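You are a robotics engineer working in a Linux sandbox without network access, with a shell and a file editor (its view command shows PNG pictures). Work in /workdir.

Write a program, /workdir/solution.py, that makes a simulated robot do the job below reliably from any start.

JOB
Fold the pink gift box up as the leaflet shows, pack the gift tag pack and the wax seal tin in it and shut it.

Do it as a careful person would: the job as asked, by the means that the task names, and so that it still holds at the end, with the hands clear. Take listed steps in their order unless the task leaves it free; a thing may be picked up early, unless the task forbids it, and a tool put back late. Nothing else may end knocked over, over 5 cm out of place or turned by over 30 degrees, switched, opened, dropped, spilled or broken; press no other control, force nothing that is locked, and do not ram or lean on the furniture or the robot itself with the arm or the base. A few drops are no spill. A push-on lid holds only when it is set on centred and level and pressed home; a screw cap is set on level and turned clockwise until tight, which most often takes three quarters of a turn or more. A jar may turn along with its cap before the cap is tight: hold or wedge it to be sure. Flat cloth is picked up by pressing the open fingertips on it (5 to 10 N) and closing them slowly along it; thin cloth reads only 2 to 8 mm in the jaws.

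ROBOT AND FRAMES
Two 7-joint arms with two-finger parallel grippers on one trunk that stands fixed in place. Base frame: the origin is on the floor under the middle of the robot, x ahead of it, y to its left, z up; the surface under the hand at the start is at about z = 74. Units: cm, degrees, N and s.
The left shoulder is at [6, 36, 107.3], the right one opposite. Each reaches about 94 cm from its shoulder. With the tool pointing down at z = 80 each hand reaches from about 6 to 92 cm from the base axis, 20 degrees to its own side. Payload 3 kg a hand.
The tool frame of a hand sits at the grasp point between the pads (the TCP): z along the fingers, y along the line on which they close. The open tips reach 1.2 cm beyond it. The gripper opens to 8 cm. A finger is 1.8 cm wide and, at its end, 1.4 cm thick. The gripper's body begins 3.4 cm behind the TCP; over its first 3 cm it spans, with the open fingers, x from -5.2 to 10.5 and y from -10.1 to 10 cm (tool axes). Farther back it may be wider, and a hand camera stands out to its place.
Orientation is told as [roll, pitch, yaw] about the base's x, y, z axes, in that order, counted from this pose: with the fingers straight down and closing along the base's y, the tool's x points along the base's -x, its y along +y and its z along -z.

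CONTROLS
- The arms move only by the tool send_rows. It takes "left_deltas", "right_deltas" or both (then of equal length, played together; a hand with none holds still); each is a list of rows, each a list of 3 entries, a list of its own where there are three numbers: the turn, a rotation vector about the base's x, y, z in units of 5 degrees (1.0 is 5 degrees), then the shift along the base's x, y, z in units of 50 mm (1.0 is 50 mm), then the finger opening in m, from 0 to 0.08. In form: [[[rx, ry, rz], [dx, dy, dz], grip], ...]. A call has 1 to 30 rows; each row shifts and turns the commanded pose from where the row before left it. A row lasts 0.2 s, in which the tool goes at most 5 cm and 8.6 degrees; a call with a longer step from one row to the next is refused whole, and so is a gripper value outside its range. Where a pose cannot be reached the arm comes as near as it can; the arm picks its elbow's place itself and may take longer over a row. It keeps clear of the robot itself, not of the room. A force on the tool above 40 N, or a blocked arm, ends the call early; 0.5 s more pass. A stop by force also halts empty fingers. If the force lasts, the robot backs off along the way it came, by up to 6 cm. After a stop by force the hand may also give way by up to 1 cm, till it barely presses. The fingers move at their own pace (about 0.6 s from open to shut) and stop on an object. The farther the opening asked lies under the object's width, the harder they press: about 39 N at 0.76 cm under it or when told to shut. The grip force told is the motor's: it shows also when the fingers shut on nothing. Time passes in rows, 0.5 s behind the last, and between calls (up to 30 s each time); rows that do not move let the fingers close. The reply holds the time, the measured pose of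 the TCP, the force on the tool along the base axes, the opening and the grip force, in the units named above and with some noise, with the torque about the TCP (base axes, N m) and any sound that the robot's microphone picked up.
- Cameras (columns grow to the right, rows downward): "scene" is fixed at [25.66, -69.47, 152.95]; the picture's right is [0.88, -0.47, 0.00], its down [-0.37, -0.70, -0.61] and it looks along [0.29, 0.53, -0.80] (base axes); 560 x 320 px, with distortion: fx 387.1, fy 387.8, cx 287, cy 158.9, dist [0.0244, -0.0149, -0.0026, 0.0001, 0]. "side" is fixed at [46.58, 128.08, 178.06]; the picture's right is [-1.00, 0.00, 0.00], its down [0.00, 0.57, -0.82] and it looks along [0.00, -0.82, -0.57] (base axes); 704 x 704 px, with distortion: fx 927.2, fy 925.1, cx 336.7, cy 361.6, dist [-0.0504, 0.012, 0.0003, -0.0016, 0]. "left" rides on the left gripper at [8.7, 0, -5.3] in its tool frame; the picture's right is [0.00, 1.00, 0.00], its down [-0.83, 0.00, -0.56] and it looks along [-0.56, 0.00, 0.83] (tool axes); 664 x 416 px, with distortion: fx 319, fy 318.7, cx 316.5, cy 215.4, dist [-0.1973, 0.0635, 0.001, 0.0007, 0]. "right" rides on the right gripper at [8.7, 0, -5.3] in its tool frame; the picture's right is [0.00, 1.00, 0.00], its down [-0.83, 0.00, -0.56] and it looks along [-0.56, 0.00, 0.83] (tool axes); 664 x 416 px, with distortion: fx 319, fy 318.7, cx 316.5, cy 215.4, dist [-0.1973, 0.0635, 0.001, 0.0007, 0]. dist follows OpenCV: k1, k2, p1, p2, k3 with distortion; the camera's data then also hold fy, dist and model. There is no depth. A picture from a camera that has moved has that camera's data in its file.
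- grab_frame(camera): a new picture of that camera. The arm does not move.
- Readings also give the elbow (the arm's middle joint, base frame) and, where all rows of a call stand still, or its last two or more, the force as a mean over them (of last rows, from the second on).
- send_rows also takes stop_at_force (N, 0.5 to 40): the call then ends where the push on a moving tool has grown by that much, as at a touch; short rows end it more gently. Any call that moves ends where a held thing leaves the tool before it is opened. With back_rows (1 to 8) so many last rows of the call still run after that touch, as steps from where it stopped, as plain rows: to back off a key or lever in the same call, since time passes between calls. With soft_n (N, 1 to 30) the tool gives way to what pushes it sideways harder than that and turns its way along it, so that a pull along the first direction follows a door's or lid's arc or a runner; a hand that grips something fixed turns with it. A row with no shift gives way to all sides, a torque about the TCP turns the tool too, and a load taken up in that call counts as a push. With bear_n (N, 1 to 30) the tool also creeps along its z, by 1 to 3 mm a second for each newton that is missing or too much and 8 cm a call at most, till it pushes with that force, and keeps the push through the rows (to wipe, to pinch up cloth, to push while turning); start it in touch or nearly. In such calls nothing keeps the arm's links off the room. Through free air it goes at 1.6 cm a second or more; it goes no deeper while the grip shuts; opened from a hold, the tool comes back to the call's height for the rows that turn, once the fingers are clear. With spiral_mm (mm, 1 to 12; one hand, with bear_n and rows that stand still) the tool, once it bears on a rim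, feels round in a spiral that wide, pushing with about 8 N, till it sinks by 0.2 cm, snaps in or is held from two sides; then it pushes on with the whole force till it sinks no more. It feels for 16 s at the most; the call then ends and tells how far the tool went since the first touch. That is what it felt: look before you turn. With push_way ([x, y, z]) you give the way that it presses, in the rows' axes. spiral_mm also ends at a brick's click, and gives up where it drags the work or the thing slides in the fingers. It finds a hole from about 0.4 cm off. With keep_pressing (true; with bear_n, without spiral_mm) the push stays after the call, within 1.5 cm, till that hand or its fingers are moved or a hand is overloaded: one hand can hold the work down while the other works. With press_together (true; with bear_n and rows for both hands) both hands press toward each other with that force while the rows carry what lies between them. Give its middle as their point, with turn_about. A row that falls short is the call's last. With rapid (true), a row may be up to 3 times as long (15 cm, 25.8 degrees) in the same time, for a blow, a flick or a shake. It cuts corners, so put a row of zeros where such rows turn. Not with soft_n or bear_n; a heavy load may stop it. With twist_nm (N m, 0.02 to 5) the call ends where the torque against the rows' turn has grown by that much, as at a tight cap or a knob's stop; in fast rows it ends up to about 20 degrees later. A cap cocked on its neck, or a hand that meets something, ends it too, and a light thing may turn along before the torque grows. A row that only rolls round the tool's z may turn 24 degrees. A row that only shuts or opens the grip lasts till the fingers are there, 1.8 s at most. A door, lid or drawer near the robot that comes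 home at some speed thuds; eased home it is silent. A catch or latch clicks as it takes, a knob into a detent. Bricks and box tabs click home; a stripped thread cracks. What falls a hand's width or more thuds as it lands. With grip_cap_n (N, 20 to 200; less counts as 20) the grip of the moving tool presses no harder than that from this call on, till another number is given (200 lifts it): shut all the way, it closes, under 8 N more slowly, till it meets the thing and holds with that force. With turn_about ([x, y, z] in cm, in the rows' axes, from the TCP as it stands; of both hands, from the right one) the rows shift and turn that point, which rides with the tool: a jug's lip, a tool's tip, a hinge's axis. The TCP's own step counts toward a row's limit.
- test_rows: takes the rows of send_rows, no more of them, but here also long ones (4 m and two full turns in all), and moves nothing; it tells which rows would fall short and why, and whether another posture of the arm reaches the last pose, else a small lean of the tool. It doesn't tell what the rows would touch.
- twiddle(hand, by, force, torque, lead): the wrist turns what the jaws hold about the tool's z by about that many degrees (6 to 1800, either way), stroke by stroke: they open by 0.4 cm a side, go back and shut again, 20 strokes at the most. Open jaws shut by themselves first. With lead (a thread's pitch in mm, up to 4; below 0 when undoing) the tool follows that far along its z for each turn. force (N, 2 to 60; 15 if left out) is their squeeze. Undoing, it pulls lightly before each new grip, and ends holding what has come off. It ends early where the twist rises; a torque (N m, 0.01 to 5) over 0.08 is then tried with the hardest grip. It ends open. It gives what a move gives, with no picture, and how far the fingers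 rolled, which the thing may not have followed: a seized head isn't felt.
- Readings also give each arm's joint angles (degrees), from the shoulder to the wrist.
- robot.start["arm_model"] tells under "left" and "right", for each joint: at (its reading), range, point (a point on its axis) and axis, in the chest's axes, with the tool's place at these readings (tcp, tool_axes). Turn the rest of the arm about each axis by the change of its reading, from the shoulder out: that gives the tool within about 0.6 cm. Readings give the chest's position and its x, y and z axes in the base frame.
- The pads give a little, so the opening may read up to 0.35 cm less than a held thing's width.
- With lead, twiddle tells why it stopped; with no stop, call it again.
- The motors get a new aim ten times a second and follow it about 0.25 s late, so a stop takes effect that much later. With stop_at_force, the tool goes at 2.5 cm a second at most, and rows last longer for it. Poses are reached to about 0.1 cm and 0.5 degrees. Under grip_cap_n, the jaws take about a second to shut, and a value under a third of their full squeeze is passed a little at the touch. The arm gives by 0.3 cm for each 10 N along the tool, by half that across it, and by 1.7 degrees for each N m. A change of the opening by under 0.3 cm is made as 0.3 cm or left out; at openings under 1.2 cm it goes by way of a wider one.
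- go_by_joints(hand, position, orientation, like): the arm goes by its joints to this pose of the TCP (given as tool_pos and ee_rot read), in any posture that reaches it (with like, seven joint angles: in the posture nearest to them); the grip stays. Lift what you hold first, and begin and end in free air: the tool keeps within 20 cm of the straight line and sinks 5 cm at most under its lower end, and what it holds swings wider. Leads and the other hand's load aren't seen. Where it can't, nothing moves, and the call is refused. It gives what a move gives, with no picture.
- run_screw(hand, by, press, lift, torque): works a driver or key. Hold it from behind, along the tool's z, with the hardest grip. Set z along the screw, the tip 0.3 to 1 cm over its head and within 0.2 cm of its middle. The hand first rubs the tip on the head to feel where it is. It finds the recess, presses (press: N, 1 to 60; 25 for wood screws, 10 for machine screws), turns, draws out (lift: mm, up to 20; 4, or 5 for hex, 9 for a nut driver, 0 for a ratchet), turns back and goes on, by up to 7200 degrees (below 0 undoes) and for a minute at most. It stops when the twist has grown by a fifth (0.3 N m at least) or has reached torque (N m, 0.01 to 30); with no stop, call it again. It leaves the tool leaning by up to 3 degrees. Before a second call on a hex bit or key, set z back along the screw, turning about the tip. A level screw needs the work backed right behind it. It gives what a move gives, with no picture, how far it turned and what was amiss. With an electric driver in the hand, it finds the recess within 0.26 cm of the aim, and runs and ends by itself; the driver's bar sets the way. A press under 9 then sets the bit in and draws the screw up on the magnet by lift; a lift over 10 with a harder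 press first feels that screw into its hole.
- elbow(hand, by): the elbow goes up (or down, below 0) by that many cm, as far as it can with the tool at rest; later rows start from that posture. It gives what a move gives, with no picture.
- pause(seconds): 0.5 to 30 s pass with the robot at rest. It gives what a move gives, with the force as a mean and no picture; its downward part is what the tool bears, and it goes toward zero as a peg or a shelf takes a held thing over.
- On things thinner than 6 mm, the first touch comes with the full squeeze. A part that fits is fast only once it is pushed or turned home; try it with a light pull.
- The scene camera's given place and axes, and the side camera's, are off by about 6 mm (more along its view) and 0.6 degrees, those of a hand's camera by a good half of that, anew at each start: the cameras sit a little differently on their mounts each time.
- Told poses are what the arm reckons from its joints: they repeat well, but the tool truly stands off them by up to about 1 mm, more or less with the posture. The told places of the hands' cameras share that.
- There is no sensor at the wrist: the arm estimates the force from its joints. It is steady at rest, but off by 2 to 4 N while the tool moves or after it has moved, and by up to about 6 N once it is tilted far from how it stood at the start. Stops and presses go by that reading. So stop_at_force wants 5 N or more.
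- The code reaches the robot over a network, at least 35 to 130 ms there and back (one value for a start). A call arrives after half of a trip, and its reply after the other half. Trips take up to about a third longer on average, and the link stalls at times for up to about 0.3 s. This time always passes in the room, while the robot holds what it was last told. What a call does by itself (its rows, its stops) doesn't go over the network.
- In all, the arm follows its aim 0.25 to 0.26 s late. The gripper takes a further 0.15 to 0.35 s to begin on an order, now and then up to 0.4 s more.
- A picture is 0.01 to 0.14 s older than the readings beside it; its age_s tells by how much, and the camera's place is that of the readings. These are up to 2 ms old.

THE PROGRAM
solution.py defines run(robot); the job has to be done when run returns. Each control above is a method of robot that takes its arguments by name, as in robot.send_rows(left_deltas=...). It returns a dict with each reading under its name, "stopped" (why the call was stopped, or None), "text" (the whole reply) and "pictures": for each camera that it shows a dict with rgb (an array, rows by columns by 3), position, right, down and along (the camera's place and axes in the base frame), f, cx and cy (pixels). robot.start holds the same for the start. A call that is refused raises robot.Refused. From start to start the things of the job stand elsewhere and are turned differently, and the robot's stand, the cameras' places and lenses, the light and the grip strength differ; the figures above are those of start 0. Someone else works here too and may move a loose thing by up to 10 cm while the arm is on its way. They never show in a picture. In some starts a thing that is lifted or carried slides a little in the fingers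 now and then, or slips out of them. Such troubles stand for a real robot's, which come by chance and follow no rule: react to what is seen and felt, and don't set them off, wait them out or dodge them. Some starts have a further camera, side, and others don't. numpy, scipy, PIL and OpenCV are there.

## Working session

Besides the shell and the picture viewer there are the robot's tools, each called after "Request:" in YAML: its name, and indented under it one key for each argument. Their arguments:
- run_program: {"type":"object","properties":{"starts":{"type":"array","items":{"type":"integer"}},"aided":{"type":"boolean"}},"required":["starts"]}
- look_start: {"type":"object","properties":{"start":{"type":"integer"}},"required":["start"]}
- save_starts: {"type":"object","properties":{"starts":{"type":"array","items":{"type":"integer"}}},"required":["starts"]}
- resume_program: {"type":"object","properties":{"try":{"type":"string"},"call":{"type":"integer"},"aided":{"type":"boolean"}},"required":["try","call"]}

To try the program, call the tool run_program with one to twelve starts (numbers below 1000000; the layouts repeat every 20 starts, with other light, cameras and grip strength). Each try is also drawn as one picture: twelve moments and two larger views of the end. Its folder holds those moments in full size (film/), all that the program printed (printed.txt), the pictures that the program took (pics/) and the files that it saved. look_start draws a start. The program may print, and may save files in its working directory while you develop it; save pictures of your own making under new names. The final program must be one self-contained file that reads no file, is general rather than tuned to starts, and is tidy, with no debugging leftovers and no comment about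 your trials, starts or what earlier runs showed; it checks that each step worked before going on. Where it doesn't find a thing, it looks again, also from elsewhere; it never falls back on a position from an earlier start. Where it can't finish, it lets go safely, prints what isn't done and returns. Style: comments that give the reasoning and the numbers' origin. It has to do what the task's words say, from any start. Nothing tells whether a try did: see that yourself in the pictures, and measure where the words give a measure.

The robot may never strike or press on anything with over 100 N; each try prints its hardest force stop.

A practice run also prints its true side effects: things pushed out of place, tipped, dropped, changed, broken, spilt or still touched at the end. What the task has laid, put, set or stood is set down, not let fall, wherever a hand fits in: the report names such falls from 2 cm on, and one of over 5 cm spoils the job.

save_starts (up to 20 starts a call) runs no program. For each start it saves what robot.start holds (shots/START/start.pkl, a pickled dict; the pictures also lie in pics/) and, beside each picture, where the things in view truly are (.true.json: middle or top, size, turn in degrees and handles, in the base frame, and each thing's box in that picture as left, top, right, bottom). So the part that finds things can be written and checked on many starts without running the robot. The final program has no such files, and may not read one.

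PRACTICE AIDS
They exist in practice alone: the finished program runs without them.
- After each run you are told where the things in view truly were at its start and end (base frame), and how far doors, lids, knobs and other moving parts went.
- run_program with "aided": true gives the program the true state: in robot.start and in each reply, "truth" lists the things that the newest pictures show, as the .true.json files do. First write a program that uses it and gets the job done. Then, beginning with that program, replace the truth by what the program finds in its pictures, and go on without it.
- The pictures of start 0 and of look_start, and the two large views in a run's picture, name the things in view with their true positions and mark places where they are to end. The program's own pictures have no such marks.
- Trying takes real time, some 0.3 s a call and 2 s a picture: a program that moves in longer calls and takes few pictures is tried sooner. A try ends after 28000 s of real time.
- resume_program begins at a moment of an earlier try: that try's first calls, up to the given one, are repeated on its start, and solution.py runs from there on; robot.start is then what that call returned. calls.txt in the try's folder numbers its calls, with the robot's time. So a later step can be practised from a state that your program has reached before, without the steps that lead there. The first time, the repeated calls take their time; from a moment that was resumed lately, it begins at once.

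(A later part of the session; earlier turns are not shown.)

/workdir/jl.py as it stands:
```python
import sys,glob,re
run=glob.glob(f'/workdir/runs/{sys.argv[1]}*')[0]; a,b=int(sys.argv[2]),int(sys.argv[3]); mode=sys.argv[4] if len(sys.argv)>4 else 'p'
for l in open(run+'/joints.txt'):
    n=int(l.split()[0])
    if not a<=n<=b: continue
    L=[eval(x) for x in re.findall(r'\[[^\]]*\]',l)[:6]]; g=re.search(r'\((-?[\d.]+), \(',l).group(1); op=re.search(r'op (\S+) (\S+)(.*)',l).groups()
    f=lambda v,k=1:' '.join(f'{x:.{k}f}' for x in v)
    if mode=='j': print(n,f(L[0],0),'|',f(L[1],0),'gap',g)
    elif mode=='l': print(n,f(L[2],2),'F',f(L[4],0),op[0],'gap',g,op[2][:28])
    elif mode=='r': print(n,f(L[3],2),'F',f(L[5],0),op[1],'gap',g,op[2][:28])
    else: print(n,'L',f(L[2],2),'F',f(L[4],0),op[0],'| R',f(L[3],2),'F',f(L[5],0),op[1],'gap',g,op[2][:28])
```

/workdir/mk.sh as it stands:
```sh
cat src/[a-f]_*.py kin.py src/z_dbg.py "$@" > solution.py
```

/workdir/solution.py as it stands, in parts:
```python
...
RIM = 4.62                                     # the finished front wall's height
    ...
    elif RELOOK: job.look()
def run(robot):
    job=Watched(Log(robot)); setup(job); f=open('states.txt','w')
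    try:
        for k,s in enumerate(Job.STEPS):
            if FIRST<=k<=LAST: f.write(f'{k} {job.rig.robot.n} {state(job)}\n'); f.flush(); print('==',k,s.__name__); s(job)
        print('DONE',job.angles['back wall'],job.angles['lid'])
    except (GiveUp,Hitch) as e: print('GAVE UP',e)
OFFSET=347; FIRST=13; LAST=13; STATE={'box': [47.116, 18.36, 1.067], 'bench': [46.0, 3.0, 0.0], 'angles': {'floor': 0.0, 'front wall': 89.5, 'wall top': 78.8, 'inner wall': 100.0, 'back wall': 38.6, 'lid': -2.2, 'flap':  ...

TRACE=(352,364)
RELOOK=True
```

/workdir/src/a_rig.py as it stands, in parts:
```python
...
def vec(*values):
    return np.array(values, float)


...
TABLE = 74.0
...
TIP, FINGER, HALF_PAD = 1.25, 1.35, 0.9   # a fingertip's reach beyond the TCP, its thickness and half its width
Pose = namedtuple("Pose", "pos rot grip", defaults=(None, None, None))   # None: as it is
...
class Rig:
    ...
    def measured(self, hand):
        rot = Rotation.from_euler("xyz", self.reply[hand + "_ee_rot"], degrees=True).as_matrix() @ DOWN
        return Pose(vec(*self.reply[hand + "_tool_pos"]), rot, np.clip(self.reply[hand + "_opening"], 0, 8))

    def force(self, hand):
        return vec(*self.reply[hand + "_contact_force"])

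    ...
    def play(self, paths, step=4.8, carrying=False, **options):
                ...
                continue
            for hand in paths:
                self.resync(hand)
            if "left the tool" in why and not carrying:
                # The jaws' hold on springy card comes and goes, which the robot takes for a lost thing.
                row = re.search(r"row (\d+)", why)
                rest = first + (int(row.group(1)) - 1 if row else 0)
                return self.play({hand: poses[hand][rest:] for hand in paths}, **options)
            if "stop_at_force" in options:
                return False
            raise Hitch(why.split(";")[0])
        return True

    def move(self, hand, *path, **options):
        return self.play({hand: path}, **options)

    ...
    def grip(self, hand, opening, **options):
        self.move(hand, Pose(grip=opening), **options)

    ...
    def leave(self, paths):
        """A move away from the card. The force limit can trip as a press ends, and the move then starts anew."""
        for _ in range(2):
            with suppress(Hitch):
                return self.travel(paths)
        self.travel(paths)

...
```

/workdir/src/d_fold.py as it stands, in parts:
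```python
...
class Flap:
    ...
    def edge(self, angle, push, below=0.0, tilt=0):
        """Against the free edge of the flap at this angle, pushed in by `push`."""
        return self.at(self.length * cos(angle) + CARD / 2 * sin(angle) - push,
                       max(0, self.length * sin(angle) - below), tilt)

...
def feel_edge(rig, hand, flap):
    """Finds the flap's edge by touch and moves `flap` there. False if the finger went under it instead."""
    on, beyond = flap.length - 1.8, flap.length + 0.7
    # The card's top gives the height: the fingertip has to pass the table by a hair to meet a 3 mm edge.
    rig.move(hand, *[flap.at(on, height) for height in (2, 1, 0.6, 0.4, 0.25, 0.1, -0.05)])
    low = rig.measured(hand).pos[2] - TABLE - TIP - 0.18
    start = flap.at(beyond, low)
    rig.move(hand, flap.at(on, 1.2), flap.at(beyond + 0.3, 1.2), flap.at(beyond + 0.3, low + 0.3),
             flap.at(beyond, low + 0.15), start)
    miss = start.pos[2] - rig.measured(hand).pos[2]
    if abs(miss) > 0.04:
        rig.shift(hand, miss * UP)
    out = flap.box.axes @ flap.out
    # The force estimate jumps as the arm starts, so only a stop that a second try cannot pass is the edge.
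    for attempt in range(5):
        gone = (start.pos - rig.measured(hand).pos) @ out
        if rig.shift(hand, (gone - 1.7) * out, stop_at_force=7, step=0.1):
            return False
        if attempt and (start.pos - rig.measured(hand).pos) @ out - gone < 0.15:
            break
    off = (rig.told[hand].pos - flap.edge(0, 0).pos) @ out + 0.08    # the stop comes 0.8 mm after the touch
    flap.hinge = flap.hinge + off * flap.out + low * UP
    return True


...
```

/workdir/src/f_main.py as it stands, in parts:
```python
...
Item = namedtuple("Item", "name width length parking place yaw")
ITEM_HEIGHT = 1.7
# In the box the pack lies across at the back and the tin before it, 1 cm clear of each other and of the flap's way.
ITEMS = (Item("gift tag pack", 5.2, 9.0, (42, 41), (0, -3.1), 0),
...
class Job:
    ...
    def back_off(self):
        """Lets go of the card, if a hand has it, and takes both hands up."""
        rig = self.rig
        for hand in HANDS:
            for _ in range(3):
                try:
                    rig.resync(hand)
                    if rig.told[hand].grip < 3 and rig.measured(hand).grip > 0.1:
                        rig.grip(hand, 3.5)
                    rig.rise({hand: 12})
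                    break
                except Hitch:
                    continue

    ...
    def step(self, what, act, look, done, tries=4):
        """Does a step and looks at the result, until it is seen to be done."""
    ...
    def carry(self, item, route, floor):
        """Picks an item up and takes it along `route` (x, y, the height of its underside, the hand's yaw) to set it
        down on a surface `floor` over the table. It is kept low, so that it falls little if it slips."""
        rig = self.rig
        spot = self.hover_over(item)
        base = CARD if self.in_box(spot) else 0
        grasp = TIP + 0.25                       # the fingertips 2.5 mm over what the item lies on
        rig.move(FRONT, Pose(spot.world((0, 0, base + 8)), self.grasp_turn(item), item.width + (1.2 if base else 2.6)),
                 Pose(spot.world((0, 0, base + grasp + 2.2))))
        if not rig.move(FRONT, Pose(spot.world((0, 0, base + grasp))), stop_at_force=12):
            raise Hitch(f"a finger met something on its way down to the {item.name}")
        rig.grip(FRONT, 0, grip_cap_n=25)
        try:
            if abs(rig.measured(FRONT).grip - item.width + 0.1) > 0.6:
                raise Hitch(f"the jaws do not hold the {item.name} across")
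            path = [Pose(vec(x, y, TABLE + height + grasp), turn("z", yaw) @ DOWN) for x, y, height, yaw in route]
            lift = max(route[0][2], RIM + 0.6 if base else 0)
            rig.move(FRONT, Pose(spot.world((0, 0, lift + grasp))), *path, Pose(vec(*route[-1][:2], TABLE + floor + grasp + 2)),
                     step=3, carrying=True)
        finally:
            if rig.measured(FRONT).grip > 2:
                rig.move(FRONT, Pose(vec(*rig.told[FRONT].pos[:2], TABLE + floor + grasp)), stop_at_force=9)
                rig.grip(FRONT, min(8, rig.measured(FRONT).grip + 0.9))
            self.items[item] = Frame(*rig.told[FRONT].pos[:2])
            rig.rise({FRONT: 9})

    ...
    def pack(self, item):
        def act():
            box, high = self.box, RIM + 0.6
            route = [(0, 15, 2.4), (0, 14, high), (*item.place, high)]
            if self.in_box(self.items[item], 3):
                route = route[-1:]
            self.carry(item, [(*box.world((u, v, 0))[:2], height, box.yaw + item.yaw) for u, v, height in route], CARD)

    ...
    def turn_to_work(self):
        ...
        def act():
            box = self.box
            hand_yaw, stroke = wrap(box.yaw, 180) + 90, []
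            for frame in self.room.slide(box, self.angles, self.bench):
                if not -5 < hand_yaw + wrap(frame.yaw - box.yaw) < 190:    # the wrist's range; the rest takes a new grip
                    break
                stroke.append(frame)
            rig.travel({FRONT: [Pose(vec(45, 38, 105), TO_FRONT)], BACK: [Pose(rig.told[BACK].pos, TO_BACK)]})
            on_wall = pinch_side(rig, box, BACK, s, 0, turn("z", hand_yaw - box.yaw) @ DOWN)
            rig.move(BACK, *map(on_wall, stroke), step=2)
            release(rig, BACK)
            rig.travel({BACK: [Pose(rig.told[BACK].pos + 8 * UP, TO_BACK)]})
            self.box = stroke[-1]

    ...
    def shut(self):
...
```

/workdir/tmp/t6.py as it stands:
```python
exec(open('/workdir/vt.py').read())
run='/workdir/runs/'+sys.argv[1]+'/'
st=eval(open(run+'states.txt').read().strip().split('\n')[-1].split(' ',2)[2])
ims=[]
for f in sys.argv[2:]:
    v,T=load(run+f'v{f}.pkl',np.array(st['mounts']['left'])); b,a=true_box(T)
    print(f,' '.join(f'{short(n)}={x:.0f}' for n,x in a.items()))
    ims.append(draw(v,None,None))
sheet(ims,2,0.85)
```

Request:
resume_program:
  try: "063_start6"
  call: 347
  aided: true

```text
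start 6: the program ran to its end; ended at 649 s after 29 calls; force stops 0; side effects: none; picture: runs/070_start6/film.png
truly, at the start (base frame, cm): pink gift box middle [51.6, -13.3, 74.1], turned 155.0 degrees; gift tag pack middle [41.9, 16.3, 74.8], turned -102.0 degrees; pink gift box inside top [51.5, -13.4, 74.3], turned 155.0 degrees; wax seal tin middle [59.3, 20.2, 74.8], turned -105.0 degrees; pink gift box left side middle [60.9, -17.6, 74.1], turned to 0.0 degrees (shut 90.0, open 0.0); pink gift box left back ear middle [56.8, -26.4, 74.1], turned to 0.0 degrees (shut 90.0, open 0.0); pink gift box back wall middle [47.5, -22.2, 74.1], turned to -0.0 degrees (shut 90.0, open 0.0); pink gift box left front ear middle [65.1, -8.5, 74.1], turned to -0.0 degrees (shut 90.0, open 0.0); pink gift box front wall middle [55.7, -4.3, 74.1], turned to -0.0 degrees (shut 90.0, open 0.0); pink gift box wall top middle [56.7, -2.1, 74.1], turned to -0.0 degrees (shut 90.0, open 0.0); pink gift box right side middle [42.2, -8.9, 74.1], turned to 0.0 degrees (shut 90.0, open 0.0); pink gift box inner wall middle [57.8, 0.1, 74.1], turned to 0.0 degrees (shut 90.0, open 0.0); pink gift box right back ear middle [38.1, -17.8, 74.1], turned to 0.0 degrees (shut 90.0, open 0.0); pink gift box right front ear middle [46.4, 0.2, 74.1], turned to -0.0 degrees (shut 90.0, open 0.0); pink gift box left lid wing middle [51.9, -34.8, 74.1], turned to 0.0 degrees (shut 90.0, open 0.0); pink gift box lid middle [43.6, -30.6, 74.1], turned to 0.0 degrees (shut 90.0, open 0.0)
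truly, at the end (base frame, cm): pink gift box lid middle [47.3, 18.1, 78.4], turned to 92.9 degrees (shut 90.0, open 0.0); pink gift box right lid wing middle [39.7, 18.2, 76.8], turned to 91.8 degrees (shut 90.0, open 0.0); pink gift box right side middle [39.1, 18.6, 76.3], turned to 89.1 degrees (shut 90.0, open 0.0); pink gift box wall top middle [47.1, 26.1, 78.5], turned to 78.1 degrees (shut 90.0, open 0.0); pink gift box right front ear middle [41.7, 26.0, 76.3], turned to 89.5 degrees (shut 90.0, open 0.0); pink gift box right back ear middle [41.7, 11.3, 76.3], turned to 89.3 degrees (shut 90.0, open 0.0); pink gift box lid flap middle [47.2, 25.3, 76.7], turned to 86.6 degrees (shut 90.0, open 0.0); pink gift box inner wall middle [47.1, 25.8, 76.5], turned to 100.7 degrees (shut 90.0, open 0.0); pink gift box front wall middle [47.1, 26.5, 76.3], turned to 89.5 degrees (shut 90.0, open 0.0); pink gift box back wall middle [47.5, 11.0, 76.3], turned to 87.3 degrees (shut 90.0, open 0.0); pink gift box left side middle [55.4, 19.0, 76.3], turned to 89.7 degrees (shut 90.0, open 0.0); iron type holder middle [74.0, 9.0, 75.0], turned -90.0 degrees; roller handle middle [74.0, -41.1, 76.5], turned -90.0 degrees
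truly, parts that move: pink gift box left side turns from 90 (shut) to 0 (open) degrees: 0 at the start, 0 to 89.9 on the way, 89.7 at the end; pink gift box left back ear turns from 90 (shut) to 0 (open) degrees: 0 at the start, -17.1 to 158 on the way, 89.1 at the end; pink gift box back wall turns from 90 (shut) to 0 (open) degrees: -0 at the start, -0.2 to 90.6 on the way, 87.3 at the end; pink gift box left front ear turns from 90 (shut) to 0 (open) degrees: -0 at the start, -0 to 90.7 on the way, 89.6 at the end; pink gift box front wall turns from 90 (shut) to 0 (open) degrees: -0 at the start, -0 to 90.6 on the way, 89.5 at the end; pink gift box wall top turns from 90 (shut) to 0 (open) degrees: -0 at the start, -0 to 80.6 on the way, 78.1 at the end; pink gift box right side turns from 90 (shut) to 0 (open) degrees: 0 at the start, 0 to 89.2 on the way, 89.1 at the end; pink gift box inner wall turns from 90 (shut) to 0 (open) degrees: 0 at the start, 0 to 125.3 on the way, 100.7 at the end
[349|607] 47.1 18.4 1.1 q0.99 err -0.01 0.08 -0.1 
== 13 shut
   (353) 47.1 18.3 1.1 s+=90 s-=89 fe+=90 fe-=90 be-=92 w+=92 w-=92 FL=68 FW=90 WT=78 IW=100
   (355) 47.1 18.3 1.1 
   (357) 47.2 18.6 1.1 BW=91 LID=33
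   (359) 47.2 18.6 1.1 LID=65
   (361) 47.2 18.6 1.1 
   (363) 47.2 18.6 1.1 
   (365) 47.2 18.7 1.1 LID=70
[374|644] 47.3 18.9 1.1 q1.00 err 0.04 0.12 -0.0 BW=85/87 LID=92/93
DONE 84.3286424884185 94.29235067186467
```

```bash
cd /workdir && python jl.py 070 357 376 p | cut -c1-120; python tmp/t6.py 070_start6 374 376; cp tmp/m.png tmp/m1.png
```

```text
358 L 47.02 26.96 79.31 F -2 5 18 0.0 | R 47.01 18.75 83.70 F 1 -2 1 0.0 gap 5.6  
360 L 46.91 29.78 79.89 F -2 2 2 0.0 | R 47.02 18.76 83.68 F -0 -1 0 0.0 gap 7.1  
362 L 46.90 29.75 80.48 F 1 1 0 0.0 | R 47.03 18.73 83.68 F -1 -2 0 0.0 gap 6.9  
364 L 46.91 29.74 80.47 F 0 1 1 0.0 | R 47.09 19.10 82.94 F 0 -2 1 0.0 gap 6.0  
366 L 46.96 25.91 80.06 F 1 5 -2 0.0 | R 47.10 19.07 83.25 F -0 -5 8 0.0 gap 1.6  
367 L 46.95 25.95 80.11 F 1 6 -2 0.0 | R 47.12 19.55 81.69 F -2 -7 6 0.0 gap 0.3  
368 L 46.73 35.66 84.85 F -0 0 1 0.0 | R 47.06 19.68 81.39 F 0 -2 1 0.0 gap 9.9  
369 L 46.78 35.62 84.91 F -1 2 1 0.0 | R 47.10 20.26 79.90 F -0 2 3 0.0 gap 7.4  
370 L 46.78 35.62 84.91 F -1 2 1 0.0 | R 47.10 20.25 79.88 F -0 2 2 0.0 gap 7.4  
371 L 46.79 35.63 84.90 F -1 2 1 0.0 | R 47.04 20.27 87.19 F 1 -1 0 0.0 gap 6.7  
372 L 46.78 35.62 84.91 F -1 1 1 0.0 | R 47.04 20.26 87.18 F 0 -1 0 0.0 gap 6.7  
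373 L 46.89 27.35 93.33 F 1 0 0 8.01 | R 47.70 -16.64 91.17 F 1 -0 1 0.0 gap 32.1  
375 L 41.37 18.77 88.39 F 0 0 1 8.01 | R 47.72 -16.74 91.16 F 1 -0 1 0.0 gap 19.8  
374 s+=90 s-=89 fe+=90 fe-=90 be+=0 be-=92 w+=92 w-=92 FL=87 FW=90 WT=78 IW=101 BW=87 LID=93
376 s+=90 s-=89 fe+=90 fe-=90 be+=0 be-=89 w+=92 w-=92 FL=87 FW=90 WT=78 IW=101 BW=87 LID=93
```

View /workdir/tmp/m1.png

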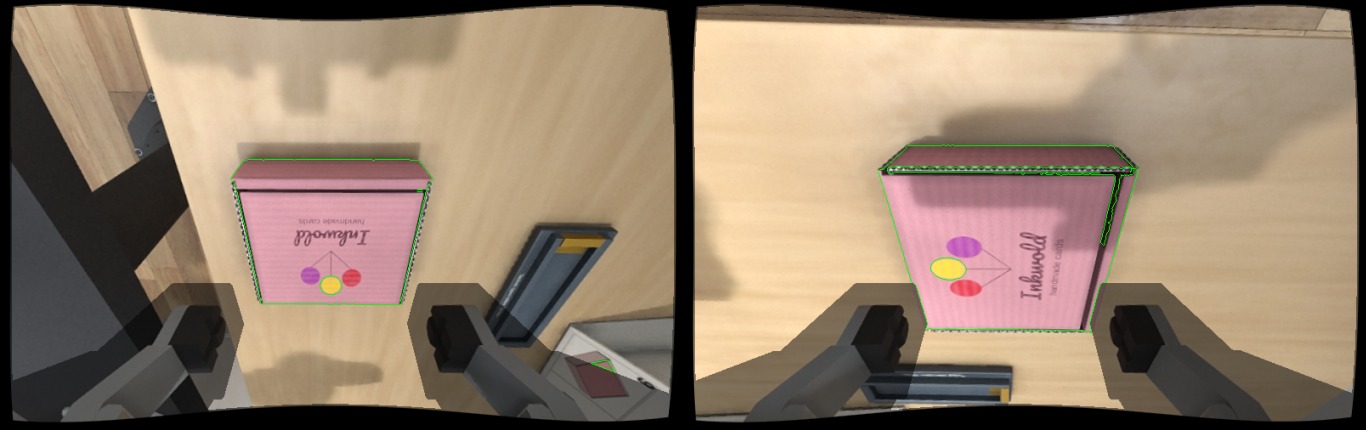

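View /workdir/runs/070_start6/film.png

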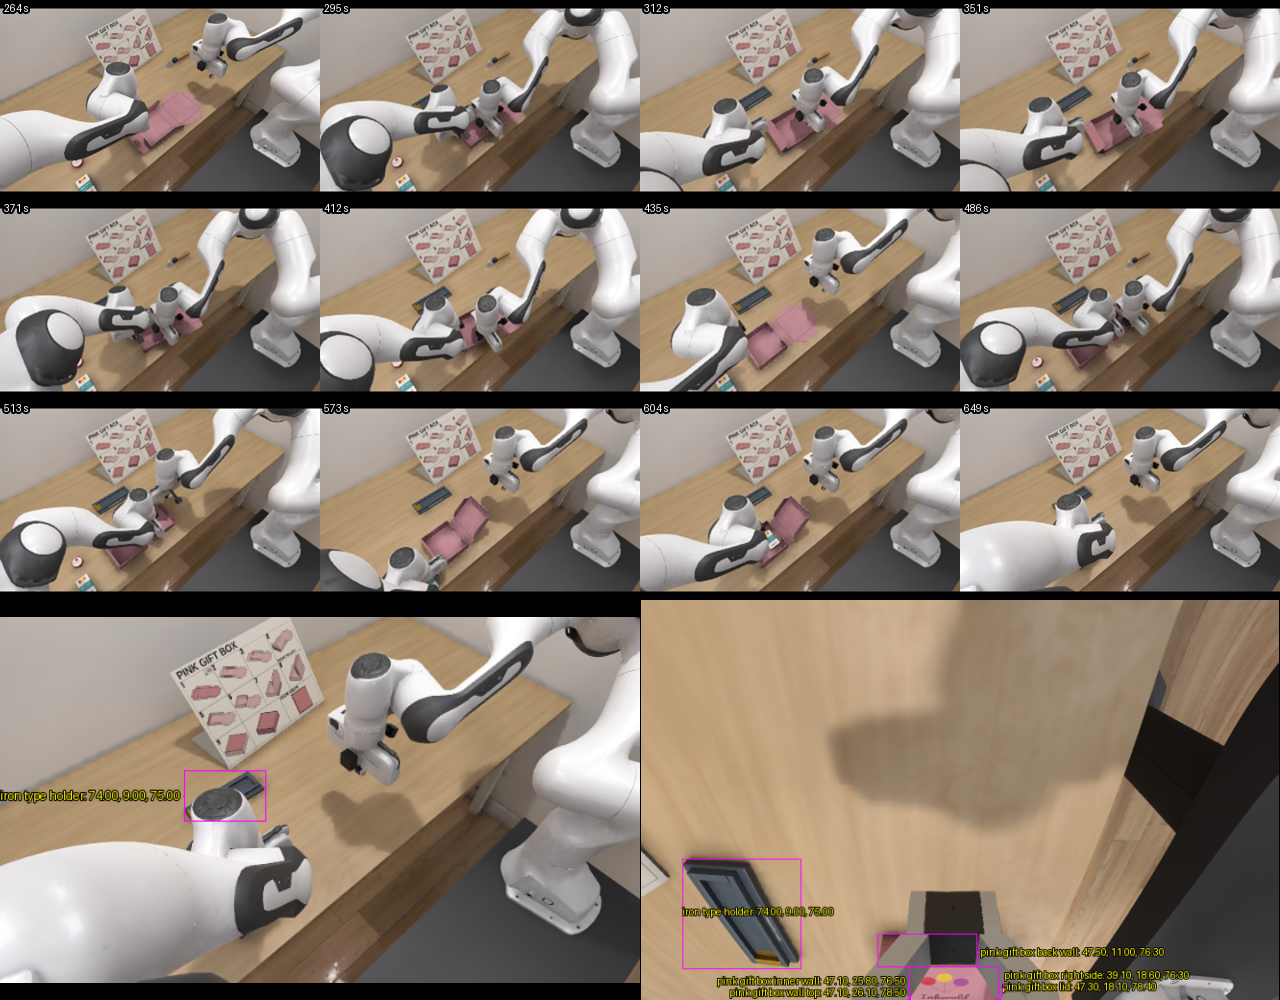

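```bash
cd /workdir && python jl.py 063_start17 44 80 p | cut -c1-140; grep -l "^320 .*passed" runs/0*/joints.txt
```

```text
44 L 41.17 -6.84 83.28 F -1 -1 -1 6.99 | R 35.44 -24.74 83.28 F 1 -1 1 0.0 gap 6.4  
45 L 41.15 -6.86 81.86 F 1 -3 2 6.99 | R 35.43 -24.74 83.28 F 1 -0 1 0.0 gap 6.4  
46 L 41.22 -6.89 75.61 F -2 2 3 6.99 | R 35.43 -24.74 83.28 F -0 0 1 0.0 gap 7.6  
47 L 41.22 -6.89 75.57 F -3 7 26 6.99 | R 35.41 -24.73 83.30 F -0 0 1 0.0 gap 7.7  
48 L 41.23 -6.90 75.56 F -6 9 29 6.99 | R 34.45 -23.29 81.89 F 0 1 1 0.0 gap 5.8  
49 L 41.23 -6.91 75.57 F -5 8 28 6.99 | R 34.30 -23.14 81.71 F -0 -0 2 0.0 gap 5.7  
50 L 41.23 -6.91 75.57 F -3 6 27 6.99 | R 34.29 -23.16 75.49 F 1 -2 18 0.0 gap 4.9  
51 L 41.23 -6.92 75.57 F -4 6 28 6.99 | R 32.17 -24.45 75.30 F 1 0 2 0.0 gap 6.0  
52 L 41.21 -6.91 75.61 F -2 -1 2 6.97 | R 32.30 -24.46 75.23 F 1 1 2 0.87 gap 6.0  stopped in row 3 (right han
53 L 41.20 -6.91 75.61 F -2 -1 0 6.99 | R 32.69 -24.14 75.21 F -1 0 1 0.0 gap 6.0  stopped in row 7 (right han
54 L 41.21 -6.91 75.62 F -2 -0 0 6.99 | R 33.63 -23.55 75.23 F -1 1 1 0.0 gap 5.3  
55 L 41.22 -6.90 75.62 F -3 -1 3 6.99 | R 39.21 -20.28 76.41 F 0 1 1 0.0 gap 2.5  
56 L 41.21 -6.91 75.62 F -3 -1 2 6.99 | R 39.19 -20.28 76.42 F 0 1 1 0.0 gap 2.6  
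57 L 41.18 -6.91 75.64 F -3 -2 -0 6.99 | R 34.53 -23.02 81.70 F 1 -1 1 0.0 gap 5.6  
58 L 41.24 -6.79 87.29 F -2 -2 -1 6.99 | R 34.58 -23.04 87.23 F 2 -0 1 0.0 gap 4.8  
59 L 53.49 19.98 110.11 F -3 -1 1 7.99 | R 53.50 -23.88 110.06 F 0 0 0 7.97 gap 22.9  
60 L 53.49 19.95 110.10 F -3 -1 -0 7.99 | R 53.55 -23.96 109.99 F 0 -1 2 7.97 gap 22.9  
63 L 42.25 -6.69 83.35 F -1 1 -0 6.99 | R 36.11 -24.27 83.27 F 1 0 1 0.0 gap 6.1  
64 L 42.22 -6.61 81.83 F -1 -1 2 6.99 | R 36.13 -24.26 83.29 F 1 0 0 0.0 gap 6.3  
65 L 42.29 -6.59 75.65 F -0 -2 3 6.99 | R 36.13 -24.26 83.29 F 2 1 0 0.0 gap 7.6  
66 L 42.30 -6.60 75.60 F -3 5 27 6.99 | R 36.10 -24.25 83.31 F 2 1 0 0.0 gap 7.7  
67 L 42.30 -6.60 75.60 F -3 5 27 6.99 | R 35.13 -22.80 81.85 F 1 -0 1 0.0 gap 5.9  
68 L 42.31 -6.61 75.61 F -3 4 26 6.99 | R 35.12 -22.77 75.52 F 0 -1 12 0.0 gap 4.9  
69 L 42.31 -6.62 75.61 F -3 4 27 6.99 | R 32.96 -24.03 75.40 F 0 -1 1 0.0 gap 6.0  
70 L 42.31 -6.62 75.61 F -3 4 27 6.99 | R 32.93 -24.07 75.32 F 0 -0 1 0.0 gap 6.1  
71 L 42.32 -6.63 75.61 F -3 4 27 6.99 | R 33.82 -23.58 75.37 F -1 -1 2 0.0 gap 6.0  stopped in row 14 (right ha
72 L 42.32 -6.63 75.61 F -2 4 27 6.99 | R 33.82 -23.57 75.37 F -1 -1 1 0.0 gap 5.9  stopped in row 4 (right han
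73 L 42.40 -6.60 75.59 F -1 4 26 6.99 | R 34.63 -23.15 77.69 F -4 -8 -0 0.0 gap 5.5  
74 L 42.41 -6.60 75.59 F -0 2 27 6.99 | R 40.07 -19.83 77.15 F -9 -4 21 0.0 gap 2.5  
75 L 42.41 -6.61 75.59 F -0 2 26 6.99 | R 40.27 -19.72 76.83 F -2 -1 10 0.0 gap 2.5  
76 L 42.42 -6.61 75.59 F -0 2 26 6.99 | R 35.53 -22.51 81.80 F 0 0 -0 0.0 gap 5.5  
77 L 42.29 -6.59 86.15 F -1 -2 -3 6.99 | R 35.60 -22.53 87.14 F -0 -1 0 0.0 gap 4.7  
78 L 42.26 -6.56 87.31 F -1 -2 -1 6.99 | R 35.59 -22.53 87.19 F 0 1 1 0.0 gap 4.6  
79 L 53.51 19.99 110.16 F -1 -2 0 7.99 | R 53.55 -24.05 109.98 F -1 -0 1 7.97 gap 23.2  
80 L 53.54 19.94 110.13 F -2 -1 -1 7.99 | R 53.52 -24.02 109.99 F -0 0 -0 7.97 gap 23.0  
runs/058_start0/joints.txt
```

```bash
cd /workdir && cat > tmp/t7.py <<'EOF'
import glob,re
for run in sorted(glob.glob('/workdir/runs/06[0-3]*'))+sorted(glob.glob('/workdir/runs/05[89]*')):
    rows=[]
    for l in open(run+'/joints.txt'):
        L=[eval(x) for x in re.findall(r'\[[^\]]*\]',l)[:6]]; op=re.search(r'op (\S+) (\S+)(.*)',l).groups()
        rows.append((int(l.split()[0]),L[2:4],L[4:6],op))
    for i,(n,P,F,op) in enumerate(rows):
        for h in (0,1):
            if 75.4<P[h][2]<75.65 and float(op[h])<0.3 and F[h][2]>5 and i+4<len(rows) and rows[i+1][1][h][2]<P[h][2]-0.05:
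                print(run[-12:],n,'LR'[h],P[h][2],F[h][2],'|',*[f"{r[1][h][2]}{'*' if 'limit' in r[3][2] else 's' if r[3][2].strip() else ''}" for r in rows[i+1:i+6]])
EOF
python tmp/t7.py; grep -h "stopped" runs/063_start17/joints.txt | sed -E 's/.* op [0-9.]+ [0-9.]+ //; s/[0-9]+/N/g' | sort | uniq -c | cut -c1-330
```

```text
s/062_start0 292 R 75.52 9.3 | 75.34 75.35s 75.37s 77.28 76.21
/063_start17 50 R 75.49 18.1 | 75.3 75.23* 75.21s 75.23 76.41
/063_start17 68 R 75.52 11.5 | 75.4 75.32 75.37s 75.37s 77.69
/063_start17 100 R 75.52 8.5 | 75.4 75.33 75.39s 75.4s 77.79
/063_start17 144 L 75.51 10.4 | 75.37 75.29 75.33s 75.31s 81.12
s/063_start6 51 L 75.41 6.4 | 75.28 75.29 75.22s 75.23s 77.64
s/063_start6 83 R 75.49 7.6 | 75.31 75.36s 75.37s 77.71 77.36
s/063_start6 126 L 75.49 5.9 | 75.38 75.32 75.3s 75.3s 81.15
s/063_start6 265 R 75.49 6.7 | 75.39 75.31 75.28s 75.27s 77.34
s/063_start6 277 R 75.49 8.3 | 75.34 75.35s 75.35s 77.18 76.24
s/063_start6 288 R 75.48 11.7 | 75.24 75.25 75.32s 75.33s 77.29
s/058_start0 302 R 75.54 8.6 | 75.37 75.45s 75.43s 77.45 76.28
s/058_start0 344 R 75.54 8.5 | 75.29 75.31 75.36s 75.39s 77.4
s/059_start0 246 R 75.51 7.0 | 75.34 75.42s 75.44s 77.33 76.16
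s/059_start0 257 R 75.49 12.3 | 75.29 75.26s 75.26s 75.24s 75.28s
s/059_start0 271 R 75.52 9.3 | 75.34 75.37s 75.36s 77.32 77.32
      3 stopped in row N (left hand): the force on the tool changed by as much as was asked; the commanded pose now lies on the row's line, as far along as the tool got
      4 stopped in row N (left hand): the force on the tool passed its limit at N N (the readings are from after the stop); the commanded pose is now the measured one
      8 stopped in row N (left hand): the held thing left the tool; the commanded pose is now the measured one
      5 stopped in row N (right hand): the force on the tool changed by as much as was asked; the commanded pose now lies on the row's line, as far along as the tool got
      1 stopped in row N (right hand): the force on the tool passed its limit at N N (the readings are from after the stop); the commanded pose is now the measured one
```

```bash
cd /workdir && python - <<'EOF'
p='src/a_rig.py'; s=open(p).read()
s=s.replace('''            if "stop_at_force" in options:
                return False''','''            if "stop_at_force" in options and "limit" not in why:
                return False''')
open(p,'w').write(s)
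p='src/d_fold.py'; s=open(p).read()
s=s.replace('''    # The card's top gives the height: the fingertip has to pass the table by a hair to meet a 3 mm edge.
''','''    # The card's top gives the height: the fingertip has to pass the table by a hair to meet a 3 mm edge.
    # The pad gives by 0.04 mm a newton.
''').replace("low = rig.measured(hand).pos[2] - TABLE - TIP - 0.18","low = rig.measured(hand).pos[2] + 0.004 * rig.force(hand)[2] - TABLE - TIP - 0.195")
open(p,'w').write(s)
p='src/f_main.py'; s=open(p).read()
s=s.replace('''                    if rig.told[hand].grip < 3 and rig.measured(hand).grip > 0.1:
                        rig.grip(hand, 3.5)
''','''                    if rig.told[hand].grip < 2 and rig.measured(hand).grip > 0.1:
                        rig.grip(hand, min(8, rig.measured(hand).grip + 2.5))
''')
s=s.replace('''                rig.move(FRONT, Pose(vec(*rig.told[FRONT].pos[:2], TABLE + floor + grasp)), stop_at_force=9)
''','''                with suppress(Hitch):
                    rig.move(FRONT, Pose(vec(*rig.told[FRONT].pos[:2], TABLE + floor + grasp)), stop_at_force=9)
''')
s=s.replace("RIM + 0.6 if base else 0","OVER_RIM if base else 0").replace("box, high = self.box, RIM + 0.6","box = self.box").replace("route = [(0, 15, 2.4), (0, 14, high), (*item.place, high)]","route = [(0, 15, 2.4), (0, 14, OVER_RIM), (*item.place, OVER_RIM)]")
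s=s.replace("ITEM_HEIGHT = 1.7\n","ITEM_HEIGHT, OVER_RIM = 1.7, RIM + 0.5\n")
s=s.rstrip()+'''


def run(robot):
    job, to_do = Job(robot), list(Job.STEPS)
    try:
        while to_do:
            to_do[0](job)
            del to_do[0]
        print("The box is folded, packed and shut.")
    except (GiveUp, Hitch, robot.Refused) as trouble:
        print(f"Stopped at: {trouble}. Not done:", ", ".join(step.__name__.replace("_", " ") for step in to_do))
    job.back_off()
'''
open(p,'w').write(s)
EOF
sh mk.sh; python -c "import ast;ast.parse(open('/workdir/solution.py').read())"
```

```text
(no output)
```

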